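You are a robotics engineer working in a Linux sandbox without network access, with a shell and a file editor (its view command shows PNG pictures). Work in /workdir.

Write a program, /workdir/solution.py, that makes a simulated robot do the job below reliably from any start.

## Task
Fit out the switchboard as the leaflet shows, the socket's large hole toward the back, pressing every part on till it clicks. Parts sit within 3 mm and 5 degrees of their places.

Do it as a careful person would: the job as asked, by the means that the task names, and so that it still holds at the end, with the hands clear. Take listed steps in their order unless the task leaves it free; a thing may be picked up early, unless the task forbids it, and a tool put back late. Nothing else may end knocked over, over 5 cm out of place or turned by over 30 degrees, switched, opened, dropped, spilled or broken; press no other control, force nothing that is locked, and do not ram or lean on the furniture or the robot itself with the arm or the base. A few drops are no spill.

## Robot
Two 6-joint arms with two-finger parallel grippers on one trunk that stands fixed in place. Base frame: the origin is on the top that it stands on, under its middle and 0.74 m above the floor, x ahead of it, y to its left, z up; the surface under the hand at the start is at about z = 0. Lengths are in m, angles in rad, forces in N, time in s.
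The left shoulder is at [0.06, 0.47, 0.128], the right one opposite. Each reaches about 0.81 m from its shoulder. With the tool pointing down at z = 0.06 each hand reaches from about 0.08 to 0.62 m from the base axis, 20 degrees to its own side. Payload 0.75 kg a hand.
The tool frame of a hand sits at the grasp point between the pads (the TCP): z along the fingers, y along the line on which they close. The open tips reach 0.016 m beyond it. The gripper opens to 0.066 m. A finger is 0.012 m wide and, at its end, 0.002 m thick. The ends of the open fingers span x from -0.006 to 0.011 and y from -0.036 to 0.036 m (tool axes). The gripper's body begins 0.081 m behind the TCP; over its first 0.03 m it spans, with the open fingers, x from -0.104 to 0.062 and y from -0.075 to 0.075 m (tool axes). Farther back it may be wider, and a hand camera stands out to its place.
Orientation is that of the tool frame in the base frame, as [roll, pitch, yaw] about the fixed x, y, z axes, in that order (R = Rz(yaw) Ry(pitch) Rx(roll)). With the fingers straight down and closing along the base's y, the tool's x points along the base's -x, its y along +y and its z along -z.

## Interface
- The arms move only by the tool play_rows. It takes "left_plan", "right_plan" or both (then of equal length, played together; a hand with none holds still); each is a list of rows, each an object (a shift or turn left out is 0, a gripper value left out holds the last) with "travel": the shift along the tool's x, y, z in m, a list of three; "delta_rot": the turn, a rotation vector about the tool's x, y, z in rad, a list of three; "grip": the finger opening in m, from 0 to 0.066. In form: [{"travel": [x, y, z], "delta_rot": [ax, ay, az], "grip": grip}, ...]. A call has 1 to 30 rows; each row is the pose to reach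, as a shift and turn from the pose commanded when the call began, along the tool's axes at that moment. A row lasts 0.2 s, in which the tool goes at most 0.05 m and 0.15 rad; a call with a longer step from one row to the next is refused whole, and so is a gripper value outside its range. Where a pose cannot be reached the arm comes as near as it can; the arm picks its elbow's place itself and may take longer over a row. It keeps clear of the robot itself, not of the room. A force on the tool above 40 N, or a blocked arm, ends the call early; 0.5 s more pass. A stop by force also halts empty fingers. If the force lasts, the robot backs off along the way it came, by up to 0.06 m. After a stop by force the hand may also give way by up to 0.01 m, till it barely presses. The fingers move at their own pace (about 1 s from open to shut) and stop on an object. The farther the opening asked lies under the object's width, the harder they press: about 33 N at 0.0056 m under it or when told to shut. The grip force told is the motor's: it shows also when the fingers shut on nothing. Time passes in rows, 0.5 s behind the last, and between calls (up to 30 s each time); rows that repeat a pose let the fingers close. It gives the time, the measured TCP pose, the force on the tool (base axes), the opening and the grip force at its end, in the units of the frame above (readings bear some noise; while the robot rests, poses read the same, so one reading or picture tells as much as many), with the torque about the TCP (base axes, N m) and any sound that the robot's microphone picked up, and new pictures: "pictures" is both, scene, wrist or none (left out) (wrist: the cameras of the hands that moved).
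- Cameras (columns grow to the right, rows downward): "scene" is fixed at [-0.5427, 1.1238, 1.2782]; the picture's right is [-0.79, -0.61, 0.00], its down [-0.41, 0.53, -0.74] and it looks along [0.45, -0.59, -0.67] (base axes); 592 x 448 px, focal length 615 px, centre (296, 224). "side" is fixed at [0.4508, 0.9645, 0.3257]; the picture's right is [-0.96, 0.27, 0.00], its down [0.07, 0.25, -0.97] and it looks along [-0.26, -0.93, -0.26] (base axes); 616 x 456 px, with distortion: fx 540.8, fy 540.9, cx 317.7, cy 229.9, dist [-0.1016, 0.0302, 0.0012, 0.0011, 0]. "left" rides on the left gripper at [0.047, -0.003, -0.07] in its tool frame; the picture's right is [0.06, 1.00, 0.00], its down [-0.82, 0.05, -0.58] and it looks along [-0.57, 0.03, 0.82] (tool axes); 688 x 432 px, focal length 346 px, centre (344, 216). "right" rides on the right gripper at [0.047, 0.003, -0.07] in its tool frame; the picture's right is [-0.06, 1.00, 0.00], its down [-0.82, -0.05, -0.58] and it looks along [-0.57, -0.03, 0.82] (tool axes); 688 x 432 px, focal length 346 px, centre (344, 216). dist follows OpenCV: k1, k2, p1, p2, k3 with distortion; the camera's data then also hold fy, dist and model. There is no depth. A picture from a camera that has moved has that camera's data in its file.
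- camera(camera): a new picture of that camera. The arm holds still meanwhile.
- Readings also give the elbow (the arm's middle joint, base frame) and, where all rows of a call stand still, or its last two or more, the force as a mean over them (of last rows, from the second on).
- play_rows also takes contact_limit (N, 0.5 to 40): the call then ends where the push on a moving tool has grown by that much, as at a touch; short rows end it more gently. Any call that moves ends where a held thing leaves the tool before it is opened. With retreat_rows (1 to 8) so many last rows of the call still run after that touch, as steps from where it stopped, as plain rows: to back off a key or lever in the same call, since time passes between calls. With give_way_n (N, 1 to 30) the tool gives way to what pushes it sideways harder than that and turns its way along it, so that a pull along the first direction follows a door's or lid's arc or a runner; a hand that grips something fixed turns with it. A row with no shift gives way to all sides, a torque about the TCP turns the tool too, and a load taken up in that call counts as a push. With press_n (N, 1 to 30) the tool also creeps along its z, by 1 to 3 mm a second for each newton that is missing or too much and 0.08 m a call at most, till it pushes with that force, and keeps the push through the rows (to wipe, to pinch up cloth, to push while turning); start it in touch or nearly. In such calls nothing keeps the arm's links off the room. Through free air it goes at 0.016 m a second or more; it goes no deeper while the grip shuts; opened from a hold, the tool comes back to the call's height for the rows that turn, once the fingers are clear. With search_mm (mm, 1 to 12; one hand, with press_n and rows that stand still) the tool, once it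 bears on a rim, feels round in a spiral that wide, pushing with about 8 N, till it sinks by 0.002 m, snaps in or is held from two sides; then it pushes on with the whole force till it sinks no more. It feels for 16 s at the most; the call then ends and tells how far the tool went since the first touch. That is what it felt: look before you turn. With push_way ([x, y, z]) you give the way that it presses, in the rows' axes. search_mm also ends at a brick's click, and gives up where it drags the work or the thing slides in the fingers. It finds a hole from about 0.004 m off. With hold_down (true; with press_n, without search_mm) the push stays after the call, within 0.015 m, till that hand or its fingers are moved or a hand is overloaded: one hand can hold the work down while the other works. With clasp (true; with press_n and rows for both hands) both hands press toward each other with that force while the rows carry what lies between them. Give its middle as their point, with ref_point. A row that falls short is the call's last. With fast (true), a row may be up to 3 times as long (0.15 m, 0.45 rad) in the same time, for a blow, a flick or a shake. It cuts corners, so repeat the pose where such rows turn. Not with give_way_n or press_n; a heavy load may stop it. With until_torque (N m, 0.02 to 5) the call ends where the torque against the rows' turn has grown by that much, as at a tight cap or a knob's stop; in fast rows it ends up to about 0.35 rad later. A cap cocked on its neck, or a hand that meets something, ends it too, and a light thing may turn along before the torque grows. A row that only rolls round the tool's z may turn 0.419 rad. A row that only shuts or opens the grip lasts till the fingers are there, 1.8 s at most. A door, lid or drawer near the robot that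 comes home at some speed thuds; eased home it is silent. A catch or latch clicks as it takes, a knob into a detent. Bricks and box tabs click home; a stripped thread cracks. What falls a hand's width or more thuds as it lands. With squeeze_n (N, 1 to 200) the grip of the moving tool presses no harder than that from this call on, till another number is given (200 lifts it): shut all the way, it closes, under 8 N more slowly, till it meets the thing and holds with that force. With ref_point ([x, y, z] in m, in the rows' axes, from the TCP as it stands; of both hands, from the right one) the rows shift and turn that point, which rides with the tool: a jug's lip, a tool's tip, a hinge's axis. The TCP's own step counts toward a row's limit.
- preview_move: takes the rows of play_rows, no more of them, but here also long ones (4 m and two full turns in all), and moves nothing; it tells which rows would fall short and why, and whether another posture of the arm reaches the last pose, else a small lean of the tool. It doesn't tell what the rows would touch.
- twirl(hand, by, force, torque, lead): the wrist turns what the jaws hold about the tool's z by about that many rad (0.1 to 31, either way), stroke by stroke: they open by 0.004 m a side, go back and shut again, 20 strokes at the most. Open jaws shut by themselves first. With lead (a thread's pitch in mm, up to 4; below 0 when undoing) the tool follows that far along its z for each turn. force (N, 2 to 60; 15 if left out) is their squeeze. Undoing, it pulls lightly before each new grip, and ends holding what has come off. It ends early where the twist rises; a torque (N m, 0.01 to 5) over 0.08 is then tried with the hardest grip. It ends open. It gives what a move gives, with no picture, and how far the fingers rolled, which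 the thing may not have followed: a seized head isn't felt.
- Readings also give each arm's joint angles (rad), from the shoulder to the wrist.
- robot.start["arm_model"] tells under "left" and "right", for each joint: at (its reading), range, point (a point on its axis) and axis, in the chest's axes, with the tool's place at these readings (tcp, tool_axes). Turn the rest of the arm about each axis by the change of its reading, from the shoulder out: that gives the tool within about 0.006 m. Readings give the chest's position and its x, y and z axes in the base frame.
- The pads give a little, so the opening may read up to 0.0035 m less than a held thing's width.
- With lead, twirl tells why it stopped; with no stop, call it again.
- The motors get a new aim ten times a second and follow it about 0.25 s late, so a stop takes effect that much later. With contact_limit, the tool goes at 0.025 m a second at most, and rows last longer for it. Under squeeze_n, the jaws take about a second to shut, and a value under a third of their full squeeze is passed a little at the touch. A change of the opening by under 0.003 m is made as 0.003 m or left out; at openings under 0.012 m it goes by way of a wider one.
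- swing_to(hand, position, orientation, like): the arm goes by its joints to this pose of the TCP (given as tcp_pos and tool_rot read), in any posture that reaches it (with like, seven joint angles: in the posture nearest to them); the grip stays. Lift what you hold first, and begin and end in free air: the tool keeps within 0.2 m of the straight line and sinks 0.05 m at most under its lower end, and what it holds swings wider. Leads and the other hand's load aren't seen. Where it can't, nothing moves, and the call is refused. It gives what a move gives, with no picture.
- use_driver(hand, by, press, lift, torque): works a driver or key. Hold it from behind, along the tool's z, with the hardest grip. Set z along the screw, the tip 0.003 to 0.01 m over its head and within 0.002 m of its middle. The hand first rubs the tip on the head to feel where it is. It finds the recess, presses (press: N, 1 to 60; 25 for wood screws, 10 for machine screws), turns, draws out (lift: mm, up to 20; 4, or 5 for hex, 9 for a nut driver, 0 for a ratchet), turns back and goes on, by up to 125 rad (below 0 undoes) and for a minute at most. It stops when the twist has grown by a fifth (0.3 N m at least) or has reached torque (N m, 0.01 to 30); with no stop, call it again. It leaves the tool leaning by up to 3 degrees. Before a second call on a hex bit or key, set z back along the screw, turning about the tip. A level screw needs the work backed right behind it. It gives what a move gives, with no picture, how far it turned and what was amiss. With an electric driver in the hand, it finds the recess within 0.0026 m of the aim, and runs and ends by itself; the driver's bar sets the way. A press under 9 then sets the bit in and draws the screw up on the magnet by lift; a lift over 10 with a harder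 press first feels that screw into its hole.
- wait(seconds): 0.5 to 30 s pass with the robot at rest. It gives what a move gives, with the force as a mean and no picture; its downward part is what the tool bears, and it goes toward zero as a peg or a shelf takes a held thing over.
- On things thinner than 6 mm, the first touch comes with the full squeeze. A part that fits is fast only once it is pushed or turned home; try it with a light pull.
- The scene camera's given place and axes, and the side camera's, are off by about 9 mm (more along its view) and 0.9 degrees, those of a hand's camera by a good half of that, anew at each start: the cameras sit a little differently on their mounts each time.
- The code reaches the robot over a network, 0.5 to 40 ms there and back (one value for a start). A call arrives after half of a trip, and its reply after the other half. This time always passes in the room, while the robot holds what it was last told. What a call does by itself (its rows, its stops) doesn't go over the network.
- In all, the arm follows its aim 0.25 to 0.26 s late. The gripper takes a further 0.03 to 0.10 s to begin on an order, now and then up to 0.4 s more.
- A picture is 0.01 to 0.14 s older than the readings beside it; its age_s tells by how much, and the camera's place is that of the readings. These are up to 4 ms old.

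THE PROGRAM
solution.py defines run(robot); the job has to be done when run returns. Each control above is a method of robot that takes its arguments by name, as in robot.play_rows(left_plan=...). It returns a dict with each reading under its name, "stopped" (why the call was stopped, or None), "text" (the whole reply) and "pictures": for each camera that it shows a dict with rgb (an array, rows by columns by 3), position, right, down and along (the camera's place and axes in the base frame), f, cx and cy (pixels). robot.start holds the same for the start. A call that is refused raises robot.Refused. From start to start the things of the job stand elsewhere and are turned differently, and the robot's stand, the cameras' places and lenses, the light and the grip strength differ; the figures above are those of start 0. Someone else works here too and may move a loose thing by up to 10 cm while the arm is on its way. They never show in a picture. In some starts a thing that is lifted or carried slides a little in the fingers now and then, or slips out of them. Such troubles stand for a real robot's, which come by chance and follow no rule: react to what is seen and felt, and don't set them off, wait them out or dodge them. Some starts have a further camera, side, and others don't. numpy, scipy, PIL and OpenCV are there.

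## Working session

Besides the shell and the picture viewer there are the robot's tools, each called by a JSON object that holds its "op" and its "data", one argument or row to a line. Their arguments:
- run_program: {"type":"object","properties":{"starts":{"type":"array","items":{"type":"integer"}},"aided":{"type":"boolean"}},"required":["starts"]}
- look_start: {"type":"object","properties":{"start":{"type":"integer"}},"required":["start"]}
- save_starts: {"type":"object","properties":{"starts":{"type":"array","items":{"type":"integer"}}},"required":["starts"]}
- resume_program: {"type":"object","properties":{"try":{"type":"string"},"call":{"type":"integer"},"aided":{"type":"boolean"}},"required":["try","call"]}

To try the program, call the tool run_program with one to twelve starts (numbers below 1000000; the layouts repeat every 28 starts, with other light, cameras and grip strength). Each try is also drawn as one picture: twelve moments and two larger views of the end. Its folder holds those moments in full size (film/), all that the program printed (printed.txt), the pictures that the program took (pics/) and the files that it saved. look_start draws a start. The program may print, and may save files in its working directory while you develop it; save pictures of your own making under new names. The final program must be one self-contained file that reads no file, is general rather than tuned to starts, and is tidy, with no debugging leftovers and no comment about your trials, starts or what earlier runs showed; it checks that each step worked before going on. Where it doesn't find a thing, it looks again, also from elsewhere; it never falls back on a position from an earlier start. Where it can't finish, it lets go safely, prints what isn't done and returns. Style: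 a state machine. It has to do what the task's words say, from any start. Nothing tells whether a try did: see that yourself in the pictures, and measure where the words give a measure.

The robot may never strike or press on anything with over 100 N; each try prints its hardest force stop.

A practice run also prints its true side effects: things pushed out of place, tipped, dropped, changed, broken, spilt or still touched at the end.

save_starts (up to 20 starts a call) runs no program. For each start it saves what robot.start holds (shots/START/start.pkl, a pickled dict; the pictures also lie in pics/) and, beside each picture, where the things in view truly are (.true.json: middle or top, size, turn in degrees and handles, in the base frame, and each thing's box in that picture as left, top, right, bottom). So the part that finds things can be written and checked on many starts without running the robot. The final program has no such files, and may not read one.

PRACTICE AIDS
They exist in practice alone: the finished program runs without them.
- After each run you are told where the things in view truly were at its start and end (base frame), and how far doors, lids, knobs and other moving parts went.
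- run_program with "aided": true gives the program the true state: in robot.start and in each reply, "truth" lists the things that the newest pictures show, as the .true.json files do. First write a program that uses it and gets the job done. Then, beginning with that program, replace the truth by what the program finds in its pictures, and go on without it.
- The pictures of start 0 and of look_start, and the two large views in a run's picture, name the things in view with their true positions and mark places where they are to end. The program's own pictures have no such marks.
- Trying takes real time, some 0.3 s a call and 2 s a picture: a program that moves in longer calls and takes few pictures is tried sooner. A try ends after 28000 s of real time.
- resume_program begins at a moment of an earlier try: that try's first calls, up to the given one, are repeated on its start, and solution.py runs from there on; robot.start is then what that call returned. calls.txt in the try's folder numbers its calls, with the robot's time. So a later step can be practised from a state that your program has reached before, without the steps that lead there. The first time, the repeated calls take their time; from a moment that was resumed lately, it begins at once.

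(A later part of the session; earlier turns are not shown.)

{"op": "run_program", "data": {
  "starts": [51,54,46,44,56,57,60,61],
  "aided": true
}}

```text
start 51: the program ran to its end; ended at 705 s after 340 calls; force stops 0; side effects: sb fuse is still touched; picture: runs/027_start51/film.png
truly, at the start (base frame, m): switchboard box middle [0.293, 0.007, 0.019], turned -90.0 degrees; red main switch middle [0.2, 0.365, 0.011], turned 180.0 degrees; black fuse base middle [0.319, -0.416, 0.011], turned -92.0 degrees; orange neon indicator middle [0.253, 0.203, 0.02], turned -90.0 degrees; white switch module middle [0.253, -0.137, 0.02], turned -90.0 degrees; grey fan regulator middle [0.179, -0.272, 0.018], turned 111.0 degrees; three pin socket module middle [0.253, 0.267, 0.019], turned -90.0 degrees; white switch module middle [0.251, 0.328, 0.017], turned -129.0 degrees; white switch module middle [0.348, 0.155, 0.02], turned -90.0 degrees; white switch module middle [0.402, -0.148, 0.012], turned 2.0 degrees; green bell push middle [0.253, -0.188, 0.021], turned -90.0 degrees; china fuse carrier middle [0.253, 0.153, 0.017], turned -90.0 degrees; black regulator knob middle [0.162, -0.378, 0.008], turned 127.0 degrees; gold cover frame middle [0.39, 0.358, 0.01], turned 20.0 degrees; gold cover frame middle [0.35, -0.283, 0.011], turned -90.0 degrees; right module board middle [0.303, -0.253, 0.003], turned -90.0 degrees
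truly, at the end (base frame, m): switchboard box middle [0.293, 0.007, 0.019], turned -90.0 degrees; red main switch middle [0.331, 0.063, 0.037], turned -90.0 degrees; black fuse base middle [0.333, -0.433, 0.224], turned 180.0 degrees; orange neon indicator middle [0.253, 0.203, 0.02], turned -90.0 degrees; white switch module middle [0.253, -0.137, 0.02], turned -90.0 degrees; grey fan regulator middle [0.179, -0.272, 0.018], turned 111.0 degrees; three pin socket module middle [0.253, 0.267, 0.019], turned -90.0 degrees; white switch module middle [0.252, 0.337, 0.017], turned -128.0 degrees; white switch module middle [0.348, 0.155, 0.02], turned -90.0 degrees; white switch module middle [0.402, -0.148, 0.012], turned 2.0 degrees; green bell push middle [0.253, -0.188, 0.021], turned -90.0 degrees; china fuse carrier middle [0.253, 0.153, 0.017], turned -90.0 degrees; black regulator knob middle [0.162, -0.378, 0.008], turned 127.0 degrees; gold cover frame middle [0.391, 0.358, 0.01], turned 20.0 degrees; gold cover frame middle [0.35, -0.283, 0.011], turned -90.0 degrees; left module board middle [0.303, 0.267, 0.003], turned -90.0 degrees
step 1: from near by, that is the socket
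step 1: from near by, that is the socket
step 1: no main is in sight
step 1: no main is in sight
step 1: dropped
step 2: the right hand finds no clear way
step 2: the base has left the fingers
step 2: the right hand finds no clear way
step 2: the right hand finds no clear way
step 2: the right hand finds no clear way
step 2: the right hand finds no clear way
step 2: the right hand finds no clear way
step 2: the right hand finds no clear way
step 2: the right hand finds no clear way
step 2: the right hand finds no clear way
step 2: the right hand finds no clear way
step 2: the right hand finds no clear way
step 2: the right hand finds no clear way
at the end: the right hand finds no clear way
not done: base, neon, switch, regulator, socket, switch, switch, switch, bell, knob, carrier, frame, frame

start 54: the program ran to its end; ended at 1503 s after 886 calls; force stops 0; side effects: none; picture: runs/027_start54/film.png
truly, at the start (base frame, m): switchboard box middle [0.293, 0.007, 0.019], turned -90.0 degrees; red main switch middle [0.245, 0.332, 0.017], turned 57.0 degrees; black fuse base middle [0.253, -0.239, 0.019], turned -90.0 degrees; orange neon indicator middle [0.253, 0.203, 0.02], turned -90.0 degrees; white switch module middle [0.253, -0.137, 0.02], turned -90.0 degrees; grey fan regulator middle [0.135, -0.267, 0.018], turned -145.0 degrees; three pin socket module middle [0.253, 0.267, 0.019], turned -90.0 degrees; white switch module middle [0.206, 0.414, 0.011], turned -30.0 degrees; white switch module middle [0.348, 0.155, 0.02], turned -90.0 degrees; white switch module middle [0.384, -0.146, 0.017], turned 149.0 degrees; green bell push middle [0.253, -0.188, 0.021], turned -90.0 degrees; china fuse carrier middle [0.293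, 0.416, 0.011], turned 90.0 degrees; black regulator knob middle [0.292, -0.421, 0.008], turned -32.0 degrees; gold cover frame middle [0.35, 0.297, 0.011], turned -90.0 degrees; gold cover frame middle [0.4, -0.365, 0.01], turned -54.0 degrees; left module board middle [0.303, 0.267, 0.003], turned -90.0 degrees
truly, at the end (base frame, m): switchboard box middle [0.293, 0.007, 0.019], turned -90.0 degrees; red main switch middle [0.331, 0.063, 0.037], turned -90.0 degrees; black fuse base middle [0.331, 0.04, 0.036], turned 89.0 degrees; orange neon indicator middle [0.331, 0.018, 0.037], turned 90.0 degrees; white switch module middle [0.331, -0.005, 0.037], turned 90.0 degrees; grey fan regulator middle [0.331, -0.039, 0.041], turned 90.0 degrees; three pin socket module middle [0.255, 0.052, 0.036], turned -90.0 degrees; white switch module middle [0.255, 0.018, 0.037], turned 90.0 degrees; white switch module middle [0.255, -0.005, 0.037], turned -90.0 degrees; white switch module middle [0.255, -0.027, 0.037], turned -90.0 degrees; green bell push middle [0.255, -0.05, 0.038], turned -90.0 degrees; china fuse carrier middle [0.331, 0.04, 0.051], turned 90.0 degrees; black regulator knob middle [0.331, -0.039, 0.056], turned -134.0 degrees; gold cover frame middle [0.255, 0.007, 0.043], turned -90.0 degrees; gold cover frame middle [0.331, 0.006, 0.043], turned 90.0 degrees; left module board middle [0.303, 0.27, 0.003], turned -89.0 degrees
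step 1: dropped
step 2: the base has left the fingers
step 6: the socket has left the fingers
step 7: the switch does not lie as it seemed to
step 7: the switch is not where it was seen
step 7: the switch has left the fingers
step 8: the switch has left the fingers
step 9: the switch has left the fingers
step 10: the bell has left the fingers
the switchboard is fitted out

start 46: the program ran to its end; ended at 1414 s after 852 calls; force stops 0; side effects: none; picture: runs/027_start46/film.png
truly, at the start (base frame, m): switchboard box middle [0.293, 0.007, 0.019], turned -90.0 degrees; red main switch middle [0.253, 0.331, 0.02], turned -90.0 degrees; black fuse base middle [0.253, -0.239, 0.019], turned -90.0 degrees; orange neon indicator middle [0.253, 0.203, 0.02], turned -90.0 degrees; white switch module middle [0.253, -0.137, 0.02], turned -90.0 degrees; grey fan regulator middle [0.185, -0.374, 0.018], turned 45.0 degrees; three pin socket module middle [0.253, 0.267, 0.019], turned -90.0 degrees; white switch module middle [0.253, 0.383, 0.02], turned -90.0 degrees; white switch module middle [0.348, 0.155, 0.02], turned -90.0 degrees; white switch module middle [0.404, -0.145, 0.014], turned -13.0 degrees; green bell push middle [0.253, -0.188, 0.021], turned -90.0 degrees; china fuse carrier middle [0.203, 0.393, 0.008], turned 177.0 degrees; black regulator knob middle [0.13, -0.268, 0.008], turned 138.0 degrees; gold cover frame middle [0.379, 0.389, 0.01], turned 16.0 degrees; gold cover frame middle [0.35, -0.283, 0.011], turned -90.0 degrees; left module board middle [0.303, 0.267, 0.003], turned -90.0 degrees
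truly, at the end (base frame, m): switchboard box middle [0.293, 0.007, 0.019], turned -90.0 degrees; red main switch middle [0.331, 0.063, 0.037], turned -90.0 degrees; black fuse base middle [0.331, 0.041, 0.036], turned 90.0 degrees; orange neon indicator middle [0.331, 0.018, 0.037], turned 90.0 degrees; white switch module middle [0.331, -0.004, 0.037], turned 90.0 degrees; grey fan regulator middle [0.331, -0.038, 0.041], turned -90.0 degrees; three pin socket module middle [0.255, 0.052, 0.036], turned -90.0 degrees; white switch module middle [0.255, 0.018, 0.037], turned -90.0 degrees; white switch module middle [0.255, -0.004, 0.037], turned -90.0 degrees; white switch module middle [0.255, -0.027, 0.037], turned -90.0 degrees; green bell push middle [0.255, -0.049, 0.038], turned -90.0 degrees; china fuse carrier middle [0.331, 0.041, 0.051], turned 90.0 degrees; black regulator knob middle [0.331, -0.038, 0.056], turned -27.0 degrees; gold cover frame middle [0.255, 0.007, 0.043], turned -90.0 degrees; gold cover frame middle [0.331, 0.007, 0.043], turned 90.0 degrees; left module board middle [0.305, 0.268, 0.003], turned -90.0 degrees
step 2: the base has left the fingers
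step 7: dropped
step 9: dropped
step 11: dropped
step 12: the carrier has left the fingers
step 14: the frame has left the fingers
the switchboard is fitted out

start 44: the program ran to its end; ended at 1844 s after 1034 calls; force stops 0; side effects: none; picture: runs/027_start44/film.png
truly, at the start (base frame, m): switchboard box middle [0.293, 0.007, 0.019], turned -90.0 degrees; red main switch middle [0.273, 0.327, 0.017], turned 101.0 degrees; black fuse base middle [0.253, -0.239, 0.019], turned -90.0 degrees; orange neon indicator middle [0.253, 0.203, 0.02], turned -90.0 degrees; white switch module middle [0.253, -0.137, 0.02], turned -90.0 degrees; grey fan regulator middle [0.25, -0.416, 0.018], turned -15.0 degrees; three pin socket module middle [0.253, 0.267, 0.019], turned -90.0 degrees; white switch module middle [0.233, 0.391, 0.017], turned -100.0 degrees; white switch module middle [0.348, 0.155, 0.02], turned -90.0 degrees; white switch module middle [0.4, -0.173, 0.015], turned -29.0 degrees; green bell push middle [0.402, -0.232, 0.015], turned -26.0 degrees; china fuse carrier middle [0.253, 0.153, 0.017], turned -90.0 degrees; black regulator knob middle [0.171, -0.403, 0.008], turned -81.0 degrees; gold cover frame middle [0.35, 0.297, 0.011], turned -90.0 degrees; gold cover frame middle [0.399, -0.34, 0.01], turned 0.0 degrees; switchboard leaflet middle [0.528, 0.134, 0.133], turned -83.0 degrees
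truly, at the end (base frame, m): switchboard box middle [0.293, 0.007, 0.019], turned -90.0 degrees; red main switch middle [0.331, 0.063, 0.037], turned -90.0 degrees; black fuse base middle [0.331, 0.041, 0.036], turned 90.0 degrees; orange neon indicator middle [0.331, 0.018, 0.037], turned 90.0 degrees; white switch module middle [0.331, -0.004, 0.037], turned 90.0 degrees; grey fan regulator middle [0.331, -0.038, 0.041], turned -90.0 degrees; three pin socket module middle [0.255, 0.052, 0.036], turned -90.0 degrees; white switch module middle [0.255, 0.018, 0.037], turned 90.0 degrees; white switch module middle [0.255, -0.027, 0.037], turned -90.0 degrees; white switch module middle [0.255, -0.004, 0.037], turned -90.0 degrees; green bell push middle [0.255, -0.049, 0.038], turned -90.0 degrees; china fuse carrier middle [0.332, 0.041, 0.051], turned -90.0 degrees; black regulator knob middle [0.331, -0.038, 0.056], turned -32.0 degrees; gold cover frame middle [0.255, 0.007, 0.043], turned 90.0 degrees; gold cover frame middle [0.331, 0.007, 0.043], turned -90.0 degrees; left module board middle [0.303, 0.267, 0.003], turned -90.0 degrees
step 1: the main has left the fingers
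step 4: dropped
step 6: dropped
step 7: the switch has left the fingers
step 8: the left arm was stopped
step 8: the switch is not where it was seen
step 9: no switch is in sight
step 9: no switch is in sight
step 9: from near by, that is the bell
step 9: the switch has left the fingers
step 11: dropped
the switchboard is fitted out

start 56: the program ran to its end; ended at 1242 s after 674 calls; force stops 0; side effects: sb switch1 is still touched; picture: runs/027_start56/film.png
truly, at the start (base frame, m): switchboard box middle [0.293, 0.007, 0.019], turned -90.0 degrees; red main switch middle [0.253, 0.331, 0.02], turned -90.0 degrees; black fuse base middle [0.253, -0.239, 0.019], turned -90.0 degrees; orange neon indicator middle [0.253, 0.203, 0.02], turned -90.0 degrees; white switch module middle [0.253, -0.137, 0.02], turned -90.0 degrees; grey fan regulator middle [0.253, -0.302, 0.024], turned -90.0 degrees; three pin socket module middle [0.253, 0.267, 0.019], turned -90.0 degrees; white switch module middle [0.237, 0.373, 0.017], turned -96.0 degrees; white switch module middle [0.348, 0.155, 0.02], turned -90.0 degrees; white switch module middle [0.401, -0.154, 0.013], turned -9.0 degrees; green bell push middle [0.253, -0.188, 0.021], turned -90.0 degrees; china fuse carrier middle [0.351, 0.249, 0.014], turned 9.0 degrees; black regulator knob middle [0.167, -0.383, 0.008], turned 27.0 degrees; gold cover frame middle [0.373, 0.411, 0.009], turned -114.0 degrees; gold cover frame middle [0.38, -0.354, 0.009], turned -94.0 degrees; switchboard leaflet middle [0.534, 0.043, 0.133], turned -89.0 degrees
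truly, at the end (base frame, m): switchboard box middle [0.293, 0.007, 0.019], turned -90.0 degrees; red main switch middle [0.331, 0.063, 0.037], turned -90.0 degrees; black fuse base middle [0.331, 0.041, 0.036], turned 90.0 degrees; orange neon indicator middle [0.331, 0.018, 0.038], turned 90.0 degrees; white switch module middle [0.331, -0.004, 0.037], turned -90.0 degrees; grey fan regulator middle [0.331, -0.038, 0.041], turned -90.0 degrees; three pin socket module middle [0.255, 0.052, 0.036], turned -90.0 degrees; white switch module middle [0.328, 0.437, 0.221], turned 0.0 degrees; white switch module middle [0.255, 0.018, 0.037], turned -90.0 degrees; white switch module middle [0.255, -0.004, 0.038], turned 90.0 degrees; green bell push middle [0.253, -0.188, 0.021], turned -90.0 degrees; china fuse carrier middle [0.352, 0.248, 0.014], turned 8.0 degrees; black regulator knob middle [0.167, -0.383, 0.008], turned 27.0 degrees; gold cover frame middle [0.373, 0.411, 0.009], turned -114.0 degrees; gold cover frame middle [0.38, -0.354, 0.009], turned -94.0 degrees; right module board middle [0.303, -0.253, 0.003], turned -90.0 degrees
step 1: dropped
step 3: the neon has left the fingers
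step 5: the regulator has left the fingers
step 7: dropped
step 8: the switch has left the fingers
step 9: no switch is in sight
step 9: no switch is in sight
step 9: from near by, that is the knob
step 9: the left hand finds no clear way
step 9: the left hand finds no clear way
step 9: the left hand finds no clear way
step 9: the left hand finds no clear way
step 9: the left arm was stopped
step 9: the left hand finds no clear way
step 9: the left hand finds no clear way
step 9: the left hand finds no clear way
step 9: the left hand finds no clear way
at the end: the left hand finds no clear way
not done: switch, bell, knob, carrier, frame, frame

start 57: the program ran to its end; ended at 1690 s after 965 calls; force stops 0; side effects: none; picture: runs/027_start57/film.png
truly, at the start (base frame, m): switchboard box middle [0.293, 0.013, 0.019], turned -92.0 degrees; red main switch middle [0.219, 0.362, 0.014], turned 178.0 degrees; black fuse base middle [0.246, -0.232, 0.019], turned -92.0 degrees; orange neon indicator middle [0.259, 0.21, 0.02], turned -92.0 degrees; white switch module middle [0.249, -0.13, 0.02], turned -92.0 degrees; grey fan regulator middle [0.168, -0.305, 0.018], turned 132.0 degrees; three pin socket module middle [0.26, 0.274, 0.019], turned -92.0 degrees; white switch module middle [0.321, 0.416, 0.015], turned 88.0 degrees; white switch module middle [0.234, 0.423, 0.013], turned 82.0 degrees; white switch module middle [0.401, -0.136, 0.011], turned -3.0 degrees; green bell push middle [0.248, -0.181, 0.021], turned -92.0 degrees; china fuse carrier middle [0.257, 0.16, 0.017], turned -92.0 degrees; black regulator knob middle [0.204, -0.379, 0.012], turned 151.0 degrees; gold cover frame middle [0.358, 0.301, 0.011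], turned -92.0 degrees; gold cover frame middle [0.376, -0.369, 0.008], turned -112.0 degrees; right module board middle [0.296, -0.247, 0.003], turned -92.0 degrees
truly, at the end (base frame, m): switchboard box middle [0.293, 0.013, 0.019], turned -92.0 degrees; red main switch middle [0.333, 0.068, 0.037], turned 88.0 degrees; black fuse base middle [0.332, 0.046, 0.036], turned 88.0 degrees; orange neon indicator middle [0.332, 0.023, 0.037], turned 88.0 degrees; white switch module middle [0.331, 0.001, 0.037], turned 88.0 degrees; grey fan regulator middle [0.33, -0.033, 0.041], turned -92.0 degrees; three pin socket module middle [0.256, 0.059, 0.036], turned -92.0 degrees; white switch module middle [0.256, 0.025, 0.037], turned -92.0 degrees; white switch module middle [0.254, -0.02, 0.037], turned 89.0 degrees; white switch module middle [0.255, 0.003, 0.037], turned -92.0 degrees; green bell push middle [0.254, -0.042, 0.038], turned -92.0 degrees; china fuse carrier middle [0.333, 0.046, 0.051], turned -92.0 degrees; black regulator knob middle [0.33, -0.033, 0.056], turned 54.0 degrees; gold cover frame middle [0.255, 0.014, 0.043], turned -91.0 degrees; gold cover frame middle [0.331, 0.012, 0.043], turned 88.0 degrees; left module board middle [0.311, 0.278, 0.003], turned -92.0 degrees
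step 1: dropped
step 5: the regulator has left the fingers
step 7: the fingers did not close on the switch as they should
step 7: the fingers did not close on the switch as they should
step 9: the fingers did not close on the switch as they should
step 9: there is no place to take the switch to
step 9: the switch has left the fingers
step 9: no switch is in sight
step 11: dropped
step 12: the carrier has left the fingers
step 14: the frame has left the fingers
the switchboard is fitted out

start 60: the program ran to its end; ended at 1961 s after 1103 calls; force stops 0; side effects: none; picture: runs/027_start60/film.png
truly, at the start (base frame, m): switchboard box middle [0.293, 0.007, 0.019], turned -90.0 degrees; red main switch middle [0.253, 0.331, 0.02], turned -90.0 degrees; black fuse base middle [0.253, -0.239, 0.019], turned -90.0 degrees; orange neon indicator middle [0.253, 0.203, 0.02], turned -90.0 degrees; white switch module middle [0.253, -0.137, 0.02], turned -90.0 degrees; grey fan regulator middle [0.251, -0.325, 0.024], turned -123.0 degrees; three pin socket module middle [0.253, 0.267, 0.019], turned -90.0 degrees; white switch module middle [0.24, 0.378, 0.017], turned -167.0 degrees; white switch module middle [0.348, 0.155, 0.02], turned -90.0 degrees; white switch module middle [0.348, -0.141, 0.02], turned -90.0 degrees; green bell push middle [0.253, -0.188, 0.021], turned -90.0 degrees; china fuse carrier middle [0.348, 0.252, 0.014], turned 25.0 degrees; black regulator knob middle [0.115, -0.36, 0.008], turned 172.0 degrees; gold cover frame middle [0.363, 0.407, 0.009], turned 105.0 degrees; gold cover frame middle [0.35, -0.283, 0.011], turned -90.0 degrees; left module board middle [0.303, 0.267, 0.003], turned -90.0 degrees
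truly, at the end (base frame, m): switchboard box middle [0.293, 0.007, 0.019], turned -90.0 degrees; red main switch middle [0.331, 0.063, 0.037], turned -90.0 degrees; black fuse base middle [0.331, 0.041, 0.036], turned 90.0 degrees; orange neon indicator middle [0.331, 0.018, 0.037], turned 90.0 degrees; white switch module middle [0.255, -0.027, 0.037], turned 90.0 degrees; grey fan regulator middle [0.331, -0.038, 0.041], turned 90.0 degrees; three pin socket module middle [0.255, 0.052, 0.036], turned -90.0 degrees; white switch module middle [0.255, 0.018, 0.038], turned 90.0 degrees; white switch module middle [0.255, -0.004, 0.037], turned 90.0 degrees; white switch module middle [0.331, -0.004, 0.037], turned 90.0 degrees; green bell push middle [0.255, -0.049, 0.038], turned -90.0 degrees; china fuse carrier middle [0.331, 0.041, 0.051], turned 90.0 degrees; black regulator knob middle [0.331, -0.038, 0.056], turned 9.0 degrees; gold cover frame middle [0.255, 0.007, 0.043], turned 90.0 degrees; gold cover frame middle [0.331, 0.007, 0.044], turned 90.0 degrees; left module board middle [0.296, 0.273, 0.003], turned -90.0 degrees
step 1: the main has left the fingers
step 2: the base has left the fingers
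step 3: the neon does not lie as it seemed to
step 3: the neon is not where it was seen
step 3: dropped
step 3: the left arm was stopped
step 5: the regulator has left the fingers
step 7: dropped
step 8: the switch has left the fingers
step 9: the switch has left the fingers
step 10: the bell has left the fingers
step 11: the knob has left the fingers
step 12: the carrier has left the fingers
step 13: dropped
step 13: the frame is in its seat, but was not heard to click
step 14: the frame has left the fingers
the switchboard is fitted out

start 61: the program ran to its end; ended at 859 s after 365 calls; force stops 0; side effects: none; picture: runs/027_start61/film.png
truly, at the start (base frame, m): switchboard box middle [0.293, 0.007, 0.019], turned -90.0 degrees; red main switch middle [0.253, 0.331, 0.02], turned -90.0 degrees; black fuse base middle [0.253, -0.239, 0.019], turned -90.0 degrees; orange neon indicator middle [0.253, 0.203, 0.02], turned -90.0 degrees; white switch module middle [0.253, -0.137, 0.02], turned -90.0 degrees; grey fan regulator middle [0.144, -0.296, 0.018], turned 172.0 degrees; three pin socket module middle [0.253, 0.267, 0.019], turned -90.0 degrees; white switch module middle [0.243, 0.413, 0.015], turned 90.0 degrees; white switch module middle [0.348, 0.155, 0.02], turned -90.0 degrees; white switch module middle [0.4, -0.158, 0.015], turned 32.0 degrees; green bell push middle [0.253, -0.188, 0.021], turned -90.0 degrees; china fuse carrier middle [0.253, 0.153, 0.017], turned -90.0 degrees; black regulator knob middle [0.283, -0.394, 0.012], turned 9.0 degrees; gold cover frame middle [0.35, 0.297, 0.011], turned -90.0 degrees; gold cover frame middle [0.347, -0.391, 0.01], turned 90.0 degrees; right module board middle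 [0.303, -0.253, 0.003], turned -90.0 degrees
truly, at the end (base frame, m): switchboard box middle [0.293, 0.007, 0.019], turned -90.0 degrees; red main switch middle [0.331, 0.063, 0.038], turned -90.0 degrees; black fuse base middle [0.344, -0.023, 0.048], turned 180.0 degrees; orange neon indicator middle [0.253, 0.203, 0.02], turned -90.0 degrees; white switch module middle [0.253, -0.137, 0.02], turned -90.0 degrees; grey fan regulator middle [0.144, -0.296, 0.018], turned 172.0 degrees; three pin socket module middle [0.253, 0.267, 0.019], turned -90.0 degrees; white switch module middle [0.243, 0.414, 0.014], turned 90.0 degrees; white switch module middle [0.348, 0.155, 0.02], turned -90.0 degrees; white switch module middle [0.4, -0.158, 0.015], turned 32.0 degrees; green bell push middle [0.253, -0.188, 0.021], turned -90.0 degrees; china fuse carrier middle [0.253, 0.153, 0.017], turned -90.0 degrees; black regulator knob middle [0.283, -0.394, 0.012], turned 9.0 degrees; gold cover frame middle [0.35, 0.297, 0.011], turned -90.0 degrees; gold cover frame middle [0.347, -0.391, 0.01], turned 90.0 degrees; left module board middle [0.303, 0.267, 0.003], turned -90.0 degrees
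step 1: dropped
step 1: the fingers do not get down beside the main
step 2: dropped
step 2: the base is not where it was seen
step 2: no base is in sight
step 2: the base is not where it was seen
step 2: no base is in sight
step 2: no grip on the base leads to its place
step 2: the base does not lie as it seemed to
step 2: the base does not lie as it seemed to
step 2: the fingers do not get down beside the base
step 2: from near by, that is the switch
step 2: from near by, that is the switch
step 2: from near by, that is the switch
step 2: from near by, that is the switch
step 2: from near by, that is the carrier
step 2: no base is in sight
step 2: no grip on the base leads to its place
not done: base, neon, switch, regulator, socket, switch, switch, switch, bell, knob, carrier, frame, frame
```

```bash
cd /workdir/dev; grep -n "no clear way" ../runs/027_start51/notes.txt | head -3; L=$(grep -n "no clear way" ../runs/027_start51/notes.txt | head -1 | cut -d: -f1); sed -n "$((L-14)),$((L+45))p" ../runs/027_start51/notes.txt | cut -c1-220; echo; L=$(grep -n "no clear way" ../runs/027_start56/notes.txt | head -1 | cut -d: -f1); sed -n "$((L-14)),$((L+30))p" ../runs/027_start56/notes.txt | cut -c1-220
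```

```text
172:[286] TROUBLE the right hand finds no clear way
195:[312] TROUBLE the right hand finds no clear way
200:[315] TROUBLE the right hand finds no clear way
[267]    hold [-0.2  0.1  0.4 -0.3 -0.   0.5] 0.91 | true base [-2.3 -1.7  2.5] t84 y172
[269]    put down [ 0.1 -0.9 -2.5 -0.   0.  -0.2] [-0.9  0.5  5.9]
[273] == INSPECT 1 base right t=586 wall=768
[276]    examine base t20 13573 0.47; base t13 11809 0.46; neon t84 34241 0.72; neon t97 34557 0.71; neon t92 38733 0.76; base t91 59089 0.91; base t84 71567 0.89;
[276]    close base [ 118.6 -184.8    9.3] tilt 84 share 0.69 met 0.89 | true base [-0.6 -2.2  1.7] t84 y179
[276] == PLAN 1 base right t=0 wall=774
[276]    plan cost 20.8 (here 2.4, direct inf)
[277] == PICK 1 base right t=598 wall=787
[280]    second look [ 1.1 -0.8 -1.   0.5 -0.6  0.1] 0.85
[283]    at grasp [ 0.2 -1.5 -0.3 -0.2 -0.1 -0.1] 59.0
[284]    width 44.5 45.0
[285] == CARRY 1 base right t=614 wall=805
[286]    hold [ 0.5 -0.4  0.5  0.1 -0.4 -0.4] 0.94 | true base [-2.7 -1.5  2.8] t84 y179
[286] == SET_DOWN 1 base right t=0 wall=806
[286] TROUBLE the right hand finds no clear way
[286] == RECOVER 1 base right t=0 wall=806
[289]    heard thud
[290]    FORCED DROP base 0.0 [ 101.8 -184.8  117.3] tilt 84
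[290] == CARRY 1 base right t=621 wall=814
[290] TROUBLE the base has left the fingers
[290] == RECOVER 1 base right t=621 wall=814
[292]    LOST at [ 101.8 -184.8  117.3]
[292] == SEARCH 1 base right t=624 wall=816
[300]    loose frame(388,360 t3 0.51) frame(351,-279 t1 0.47) socket(249,268 t7 0.81) regulator(177,-270 t8 0.69) switch(347,155 t0 0.76) switch(248,328 t84 0.79) switch(253,-136 t5 0.80) bell(254,-186 t4 0.69) base(33,-
[300] == CHOOSE 1 base right t=0 wall=835
[300] == INSPECT 1 base right t=0 wall=835
[303]    examine base t180 20825 0.49; neon t86 43271 0.71; base t166 33088 0.71; base t163 33835 0.72; neon t84 50755 0.70; base t86 62800 0.83; base t84 74831 0.84;
[303]    close base [  32.2 -196.7    7.8] tilt 84 share 0.74 met 0.84 | true base [-1.2 -2.3  3.2] t84 y-129
[303] == PLAN 1 base right t=0 wall=843
[303]    plan cost 21.0 (here 2.6, direct inf)
[304] == PICK 1 base right t=659 wall=858
[306]    second look [-0.3  0.8  1.2 -0.5  0.2 -0.1] 0.85
[309]    at grasp [-0.8 -1.1 -1.   0.   0.2  0.1] 59.0
[310]    width 44.2 45.0
[311] == CARRY 1 base right t=672 wall=871
[312]    hold [ 0.2  0.2 -1.3 -0.  -0.5  0. ] 0.93 | true base [-0.9 -3.   1.7] t84 y-130
[312] == SET_DOWN 1 base right t=0 wall=872
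[312] TROUBLE the right hand finds no clear way
[312] == RECOVER 1 base right t=0 wall=872
[314] == CARRY 1 base right t=675 wall=877
[315]    hold [ 0.   0.2 -0.   0.  -0.   0. ] 0.93 | true base [ 0.2 -2.4  1.8] t83 y-131
[315] == SET_DOWN 1 base right t=0 wall=878
[315] TROUBLE the right hand finds no clear way
[315] == RECOVER 1 base right t=0 wall=878
[317] == CARRY 1 base right t=679 wall=883
[318]    hold [-0. -0.  0.  0.  0.  0.] 0.94 | true base [-0.5 -2.4  2.5] t83 y-129
[318] == SET_DOWN 1 base right t=0 wall=884
[318] TROUBLE the right hand finds no clear way
[318] == RECOVER 1 base right t=0 wall=885
[320] == CARRY 1 base right t=682 wall=889
[321]    hold [-0.  0.  0.  0. -0.  0.] 0.93 | true base [-0.3 -2.2  1.9] t83 y-128
[321] == SET_DOWN 1 base right t=0 wall=890
[321] TROUBLE the right hand finds no clear way
[321] == RECOVER 1 base right t=0 wall=891
[323] == CARRY 1 base right t=686 wall=896
[324]    hold [-0. -0.  0. -0. -0.  0.] 0.94 | true base [ 0.1 -2.6  2.6] t83 y-127
[324] == SET_DOWN 1 base right t=0 wall=897
[324] TROUBLE the right hand finds no clear way
[324] == RECOVER 1 base right t=0 wall=897
[326] == CARRY 1 base right t=688 wall=901

[637] == RECOVER 8 switch right t=0 wall=1541
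[639] == CHOOSE 8 switch right t=1185 wall=1543
[639] == INSPECT 8 switch right t=1185 wall=1543
[643]    examine switch t87 31161 0.66; bell t84 57308 0.84; switch t84 78482 0.97;
[643]    close switch [109.9 318.    9.7] tilt 84 share 0.78 met 0.97 | true switch [-2.9  4.   1.3] t84 y-98
[643] == PLAN 8 switch left t=0 wall=1553
[643]    plan cost 21.3 (here 3.1, direct inf)
[644] == PICK 8 switch left t=1204 wall=1570
[646]    second look [-0.3 -0.5 -0.3  1.6 -0.3  0.2] 0.92
[650]    at grasp [ 0.3  0.2 -1.6 -0.1 -0.1  0. ] 59.0
[651]    width 43.9 45.0
[652] == CARRY 8 switch left t=1215 wall=1582
[653]    hold [ 1.7 -0.1  0.1 -0.  -3.6 -0.1] 0.92 | true switch [-3.1  4.6  1.2] t84 y-99
[653] == SET_DOWN 8 switch left t=0 wall=1583
[653] TROUBLE the left hand finds no clear way
[653] == RECOVER 8 switch left t=0 wall=1584
[655] == CARRY 8 switch left t=1218 wall=1589
[656]    hold [-0.  -0.1 -0.  -0.   0.  -0.1] 0.92 | true switch [-2.9  4.3  1.3] t84 y-102
[656] == SET_DOWN 8 switch left t=0 wall=1590
[656] TROUBLE the left hand finds no clear way
[656] == RECOVER 8 switch left t=0 wall=1591
[658] == CARRY 8 switch left t=1222 wall=1596
[659]    hold [-0.  0.  0. -0.  0. -0.] 0.78 | true switch [-2.8  4.8  1.2] t83 y-102
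[659] == SET_DOWN 8 switch left t=0 wall=1597
[659] TROUBLE the left hand finds no clear way
[659] == RECOVER 8 switch left t=0 wall=1598
[661] == CARRY 8 switch left t=1226 wall=1602
[662]    hold [-0.2  0.3  1.  -0.1  0.6  0.1] 0.82 | true switch [-3.1  4.3  2.3] t83 y-101
[662] == SET_DOWN 8 switch left t=0 wall=1604
[662] TROUBLE the left hand finds no clear way
[662] == RECOVER 8 switch left t=0 wall=1604
[663]    STOP None t: 1228.7
left_tcp_pos: [0.111, 0.2699, 0.2594]
left_tool_rot: [3.081, -0.739, 1.409]
left_wrist_force: [-0.8, -0.9, -2.3]
left_moment: [-0.15, -0.05, -0.03]
left_opening: 0.0439
left_gripper_force: 30.7
left_joint angles: [1.518, -0.091, 0.0, 1.747, -0.251, 2.187, -0.311]
left_elbow: [0.062, 0.4381, 0.4321]
left hand out of reach, approached as far as the arm can: row 7 (row 7: joint 5 at its end
[663] TROUBLE the left arm was stopped
[663] == RECOVER 8 switch left t=1229 wall=1608
[664] == CARRY 8 switch left t=1229 wall=1609
[665]    hold [-0.1  0.1  0.3 -0.   0.6  0.1] 0.84 | true switch [-2.8  3.5  2.3] t83 y-99
```

```bash
cd /workdir/dev; cat src/50_arm.py; cat src/40_model.py
```

```text
# ---------------------------------------------------------------- one arm

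class Trouble(Exception):
    """A step did not work out."""


def down(yaw, pitch=0.0):
    """Tool axes with the fingers down; a pitch turns the hand camera toward straight down."""
    return rot(Z * yaw) @ rot(Y * (np.pi + pitch))


GIVE = np.array([3, 2.9, 3.2, 9, 9, 70]) / 1000   # how far each joint yields to 1 N m


def joint_lag(q):
    """How far a command has to lead each joint to hold it, and how much more to move it."""
    torque = gravity_torques(q)
    return (-np.array([0, 2.9, 3.2, 5, 5, 0]) * torque / 1000,
            np.array([2.5, 3.5 + 1.75 * abs(torque[1]), 8.5, 4, 5, 3.5]) / 1000)


class Arm:
    """Moves one arm to true poses in spite of its misreading, sagging and sticking joints.
    It keeps the joint angles as read (q) and as commanded (aim)."""

    def __init__(self, robot, name):
        start = robot.start
        self.robot, self.name = robot, name
        self.shoulder = (np.array(start['arm_model'][name]['point'][1]) + start['chest position']) * 1000
        self.side = 1 if name == 'left' else -1
        self.errors = USUAL_ERRORS
        self.clicked = False
        self.note(start)
        self.aim = self.q
        picture = start['pictures'][name]
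        axes = Rotation.from_matrix(np.array([picture[key] for key in ('right', 'down', 'along')]).T).as_matrix()
        self.mount = inv(self.as_read(self.q)) @ pose(np.array(picture['position']) * 1000, axes)
        self.cast = colour_cast([picture])

    def note(self, reply):
        axes = Rotation.from_euler('xyz', reply[self.name + '_tool_rot']).as_matrix()
        q = joints_for(self.shoulder, pose(np.array(reply[self.name + '_tcp_pos']) * 1000, axes))
        self.q = self.q if q is None else q
        self.opening = reply[self.name + '_opening'] * 1000
        self.force = np.array(reply[self.name + '_wrist_force'])
        heard = str(reply.get('heard'))
        self.clicked = (self.clicked or 'snap' in heard or 'click' in heard) and 'pop' not in heard
        if reply.get('heard'): log('   heard', reply['heard'])  # dev

    def as_read(self, q):
        return link_frames(self.shoulder, q)[-1]

    def tool_at(self, q):
        return true_tool(self.shoulder, q, self.errors)

    @property
    def tool(self):
        return self.tool_at(self.q)

    def bearing(self, point):
        return np.arctan2(point[1] - self.shoulder[1], point[0] - self.shoulder[0])

    def room(self, q):
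        """How far a posture is from the joints' limits, from swinging the elbow out beside the robot,
        and from folding the gripper's motor against the upper arm."""
        q, fold = q.tolist(), 1
        overhang = -300 * math.sin(q[1]) * math.sin(q[0]) * self.side + 46 * abs(math.cos(q[0]))
        if q[2] > 2.1 and abs(q[5]) > 1.2:
            frames = link_frames(self.shoulder, q)
            fold = (np.hypot(*carry(inv(frames[1]) @ frames[-1], GRIP_MOTOR)[:2]) - 172) / 300
        return min((128 - overhang) / 150, fold, 2 * (1.2 - q[1]), (q[2] - 0.35) / 2, 1.9 - abs(q[3]),
                   q[4] - 0.3, 2.18 - q[4], 3.0 - abs(q[5]))

    def room_at(self, T, opening=None):
        """The same for a tool pose; the hand also has to stay off the arm's foot."""
        q = joints_for(self.shoulder, T)
        if q is None:
            return -1
        q, foot = q - self.errors[:6], 1
        if apart(T[:, 3], self.shoulder) < 250:
            hand = carry(self.as_read(q), hand_points(round(opening or self.opening))[:, :3])
            x, y, z = (hand - (*self.shoulder[:2], 60)).T
            foot = (np.hypot(np.maximum(np.hypot(x, y) - 68, 0), z).min() - 46) / 150
        return min(self.room(q), foot)

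    def above(self, T, height):
        """A pose straight over T; beside the arm's foot, back along the fingers instead."""
        return moved(T, height * (-T[:3, 2] if apart(T[:, 3], self.shoulder) < 185 else Z))

    def joints(self, T):
        """The joint readings at which the tool truly is at T."""
        if self.room_at(T) < -0.02:
            raise Trouble(f'the {self.name} arm does not reach there')
        q = joints_for(self.shoulder, T)
        return q - misreading(q, self.errors)

    def drawn_in(self, q, share):
        """A posture on the way from q to one with the hand upright, high and at an easy distance."""
        easy = joints_for(self.shoulder, pose(self.shoulder + (300, 0, 110), down(0)))
        return q + share * (np.r_[q[0], easy[1:5], q[5]] - q)

    def route(self, start, end, pace=30):
        """Joint angles from start to end, about `pace` mm apart, the tool's height changing evenly."""
        first, last = self.as_read(start), self.as_read(end)
        swing = abs(end - start)
        count = int(max(swing @ (600, 600, 500, 200, 200, 0) / 50, np.linalg.norm(gap(first, last)[:3]) / pace,
                        (swing[[0, 3, 4, 5]].sum() + abs((end - start)[1:3].sum())) / 0.125)) + 1
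        steps = []
        for share in np.arange(1, count + 1) / count:
            q = start + (end - start) * share
            T = self.as_read(q)
            T[2, 3] = first[2, 3] + (last[2, 3] - first[2, 3]) * share
            level = joints_for(self.shoulder, T)
            steps.append(q if level is None or level[2] < 0.35 or self.room(level) < min(self.room(q), 0) else level)
        return steps

    def play(self, aims, grip=None):
        """Commands these joint angles, with rows in between where they lie far apart."""
        poses = [self.as_read(self.aim)]
        for aim in aims:
            step = gap(poses[-1], self.as_read(aim))
            count = int(max(np.linalg.norm(step[:3]) / 48, np.linalg.norm(step[3:]) / 0.145)) + 1
            poses += [moved(poses[-1], *(step * (k + 1) / count).reshape(2, 3)) for k in range(count)]
        fingers = {} if grip is None else {'grip': min(grip, WIDE) / 1000}
        for first in range(0, len(poses) - 1, 30):
            steps = [inv(poses[first]) @ T for T in poses[first + 1:first + 31]]
            rows = [{'travel': (T[:3, 3] / 1000).tolist(), 'delta_rot': rotvec(T[:3, :3]).tolist(), **fingers}
                    for T in steps]
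            reply = self.robot.play_rows(**{self.name + '_plan': rows})
            self.note(reply)
            if reply['stopped'] or 'out of reach' in reply['text']:
                log('   STOP', reply['stopped'], reply['text'][:400])  # dev
                self.aim = self.q
                raise Trouble(f'the {self.name} arm was stopped')
        self.aim = aims[-1]

    def follow(self, path, grip=None):
        """Leads the joints along a path, each command ahead of it by what the joint lags."""
        hold, slip = joint_lag(self.q)
        aims, reached, lead = [], self.q, np.clip(self.aim - self.q - hold, -2 * slip, 2 * slip)
        for q in path:
            hold, slip = joint_lag(q)
            way = np.sign(q - reached) * (abs(q - reached) > 0.0012)
            stiff = (way * lead > slip) & (abs(q - self.q) < 0.015)
            lead, reached = np.where((way == 0) | stiff, lead, way * slip), np.where(way == 0, reached, q)
            aims.append(reached + hold + lead)
        before = (self.q, self.aim)  # dev
        self.play(aims + aims[-1:], grip)
        moves(self.name, *before, path, aims, self.q)  # dev

    def go(self, T, within=np.inf, pace=30, grip=None):
        """Moves the tool to a pose nearby, and corrects it a few times if it isn't within so many mm."""
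        for _ in range(4):
            self.follow(self.route(self.q, self.joints(T), pace), grip)
            miss = gap(self.tool, T)
            if np.linalg.norm(miss * (1, 1, 0.4, 0, 0, 0)) < within:
                break

    def rise(self, height, pace=15):
        """Up as far as the arm can, by that much at most."""
        for share in (1, 0.75, 0.5, 0.25):
            if self.room_at(self.above(self.tool, height * share)) > -0.02:
                return self.go(self.above(self.tool, height * share), pace=pace)

    def bear_down(self, T, force):
        """Leads the tool down to T, and loads the joints so that it pushes straight down with so many N."""
        q = self.joints(T)
        *frames, tool = link_frames(self.shoulder, q)
        torque = np.array([np.cross(tool[:3, 3] - frame[:3, 3], -Z * force / 1000) @ frame[:3, :3] @ axis
                           for frame, (axis, _) in zip(frames, LINKS)])
        hold, slip = joint_lag(q)
        way = np.clip((self.joints(moved(T, -Z)) - q) / 0.0006, -1, 1)
        self.play([q + hold + way * slip + GIVE * torque] * 2)

    def relax(self):
        self.play([self.q + joint_lag(self.q)[0]] * 2)

    def grip(self, opening):
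        self.play([self.aim] * 2, opening)

    def reset_aim(self):
        """Makes the commanded pose known again; the hand has to be in free air."""
        aim = self.q + joint_lag(self.q)[0]
        T = self.as_read(aim)
        self.note(self.robot.swing_to(hand=self.name, position=(T[:3, 3] / 1000).tolist(),
                                      orientation=Rotation.from_matrix(T[:3, :3]).as_euler('xyz').tolist()))
        self.aim = aim

    def picture(self):
        return self.robot.camera(camera=self.name)['pictures'][self.name]

    def view(self):
        view = View(self.picture(), self.tool @ self.mount, self.cast)
        cover_fingers(view, self.tool, self.opening)
        return view

    def viewpoints(self, point, distance, yaw, pitch):
        """Tool poses whose camera has a point at that distance, clear of the fingers; the nearest
        to the given yaw and pitch first."""
        changes = itertools.product(range(-180, 180, 15), range(-40, 41, 5))
        for more_yaw, more_pitch in sorted(changes, key=lambda c: np.hypot(c[0] / 3, c[1])):
            axes = down(yaw + more_yaw * DEG, pitch + more_pitch * DEG)
            T = pose(point - axes @ (self.mount[:3, 3] + distance * (rot(-Y * 18 * DEG) @ Z)), axes)
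            if self.room_at(T) > 0.03:
                yield T


# ---------------------------------------------------------------- the arm's geometry

LINKS = ((-Z, (0, 0, 0)), (Y, (60, 0, 300)), (Y, (0, 0, 300)), (-Z, (0, 0, 0)), (Y, (0, 0, 0)), (-Z, (0, 0, 200)))
WIDE = 66.0   # the gripper's full opening
TIP = 16.8    # how far the fingertips reach beyond the TCP
# Three edges of a finger in the tool frame, y counted from the finger's inner face, and their outward side.
FINGER_EDGES = (((6.03, -0.11, 16.84), (-1.6, -0.17, 16.77), (0, -1, 1)),
                ((8.32, 2.18, 16.0), (15.56, 17.92, -20.0), (1, 0, 1)),
                ((-1.6, -0.17, 16.77), (-22.38, 5.67, -40.0), (0, -1, 0)))
GRIP_MOTOR = np.array([-106.0, 0, -122])   # its far end, in the tool frame
HAND_BODY = np.vstack([lattice((*low, 12), (*high, 12), pitch) for low, high, pitch in (
    ((-24, -75, -105), (24, 75, -60), 25), ((-106, -28, -150), (-20, 28, -95), 30),
    ((20, -25, -110), (64, 25, -72), 25), ((-35, -35, -230), (35, 35, -140), 45))])


def link_frames(shoulder, q):
    """The frames of the six joints and of the tool."""
    frames, T = [], pose(shoulder)
    for (axis, link), angle in zip(LINKS, q):
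        frames.append(T @ turn(axis * angle))
        T = frames[-1] @ pose(link)
    return frames + [T]


def joints_for(shoulder, T):
    """The joint angles, elbow up, for a tool pose; None if it is out of reach."""
    x, y, z = (T[:3, 3] - 200 * T[:3, 2] - shoulder).tolist()
    out, upper, bend = math.hypot(x, y), math.hypot(60, 300), math.atan2(60, 300)
    cosine = (upper ** 2 + out ** 2 + z ** 2 - 300 ** 2) / (2 * upper * math.hypot(out, z))
    if abs(cosine) > 1:
        return None
    way, lean = math.atan2(y, x), math.atan2(out, z) - math.acos(cosine)
    fore = math.atan2(out - upper * math.sin(lean), z - upper * math.cos(lean))
    a, b, c, d = math.cos(way), math.sin(way), math.cos(fore), math.sin(fore)
    R = np.dot(((a * c, b * c, -d), (-b, a, 0), (a * d, b * d, c)), T[:3, :3]).tolist()
    return np.array([-way, lean - bend, fore - lean + bend, -math.atan2(R[1][2], R[0][2]),
                     math.acos(min(max(R[2][2], -1), 1)), -math.atan2(R[2][1], -R[2][0])])


def gravity_torques(q):
    """Roughly what the arm's own weight puts on each joint, in N m."""
    frames = link_frames((0, 0, 0), q)
    at = np.array([T[:3, 3] for T in frames]) / 1000
    masses = (((at[1] + at[2]) / 2, 0.8, 2), ((at[2] + at[4]) / 2, 0.7, 3), (0.55 * at[4] + 0.45 * at[6], 0.7, 6))
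    axes = np.array([T[:3, :3] @ axis for T, (axis, _) in zip(frames, LINKS)])
    return sum(9.81 * kg * (np.cross(Z, centre - at[:6]) * axes).sum(1) * (np.arange(6) < joints)
               for centre, kg, joints in masses)


def finger_edges(opening):
    return [(np.array(a) * (1, side, 1) + Y * side * opening / 2, np.array(b) * (1, side, 1) + Y * side * opening / 2,
             np.array(out) * (1, side, 1)) for side in (-1, 1) for a, b, out in FINGER_EDGES]


def cover_fingers(view, tool, opening):
    finger = ((8.5, 0, 17), (-2, -0.3, 17), (-26, 6.5, -50), (8.5, 3, 17), (15.6, 18, -20), (0, 40, -40))
    behind = ((15.6, 18, -20), (-26, 6.5, -50), (15.6, 120, -20), (-26, 120, -50))
    for side, outline in itertools.product((-1, 1), (finger, behind)):
        view.cover(carry(tool, np.array(outline) * (1, side, 1) + Y * side * opening / 2))


def find_mount(pictures, openings, mount, cast):
    """The camera's true pose on the hand, told by where the pictures show the fingers."""
    views = [View(picture, np.eye(4), cast) for picture in pictures]
    fingers, tool = Shape(), inv(mount)
    for a, b, out in finger_edges(np.mean(openings)):
        a, b = carry(tool, np.array([a, b]))
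        fingers.lines.append((a, b, unit(-a), tool[:3, :3] @ out, 0.0, 'black', True))
    points, normals, _ = edge_spots(fingers, np.eye(4), views[0], 12)
    shifts = np.array(list(itertools.product(np.arange(-15, 15.1), np.arange(-15, 15.1), range(-24, 25, 3))))
    pixels = views[0].pixels(points + shifts[:, None])
    light = np.log(np.mean([cv2.blur(view.rgb.max(2), (3, 3)) for view in views], axis=0) + 12)
    inside, outside = (ndimage.map_coordinates(light, (pixels + k * normals).T[::-1], order=0, mode='nearest')
                       for k in (-4, 4))
    T = pose(shifts[np.clip(outside - inside, -1, 0.8).sum(0).argmax()])
    T, met = fit_edges(fingers, T, views, (5, 5, 5, 0.6, 0.6, 0.6), 8)
    return mount @ inv(T), met


USUAL_ERRORS = np.array([0, 0, 0, 0, 0, 0, 0.3, 2.5, 4]) / 1000


def misreading(q, errors):
    """How far the joints truly are from their readings: errors[:6], and a sag of errors[6:] per N m."""
    return errors[:6] + np.r_[0, errors[6:9], errors[8], 0] * gravity_torques(q)


def true_tool(shoulder, q, errors):
    return link_frames(shoulder, q + misreading(q, errors))[-1]


def find_joint_errors(shoulders, sightings):
    """Each arm's errors under which all sightings (arm's number, joint angles, box in the tool frame)
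    show one level box. Gives them with the worst disagreement left, which is usually under 3."""
    spread = np.array([20, 10, 15, 50, 30, 40, 1, 2, 2]) / 1000

    def misses(x):
        box, errors = pose((x[0], x[1], BOX_HEIGHT), rot(Z * x[2])), x[3:].reshape(-1, 9)
        seen = np.array([gap(box, true_tool(shoulders[k], q, errors[k]) @ T) for k, q, T in sightings])
        return np.r_[(seen * (1, 1, 1, 150, 150, 150)).ravel() / 0.4, ((errors - USUAL_ERRORS) / spread).ravel()]

    k, q, T = sightings[0]
    first = true_tool(shoulders[k], q, USUAL_ERRORS) @ T
    fit = least_squares(misses, np.r_[first[:2, 3], heading(first), np.tile(USUAL_ERRORS, len(shoulders))], x_scale='jac')
    return fit.x[3:].reshape(-1, 9), abs(fit.fun).max() / 2


@cache
def hand_points(opening):
    """Points all over the hand, in the tool frame; a fourth column holds the margin that each needs."""
    points = []
    for z in (TIP, 12, 6, -2, -10, -20, -32, -45):
        back, front, thick, margin = (np.interp(z, (-45, -20, TIP), values) for values in
                                      ((-24, -15, -1.6), (24, 15.6, 7.5), (28, 18, 2.4), (8, 4, 0)))
        for x, y in lattice((back, opening / 2), (front, opening / 2 + thick), 12):
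            points += [(x, y, z, margin), (x, -y, z, margin)]
    return np.vstack([points, HAND_BODY])
```

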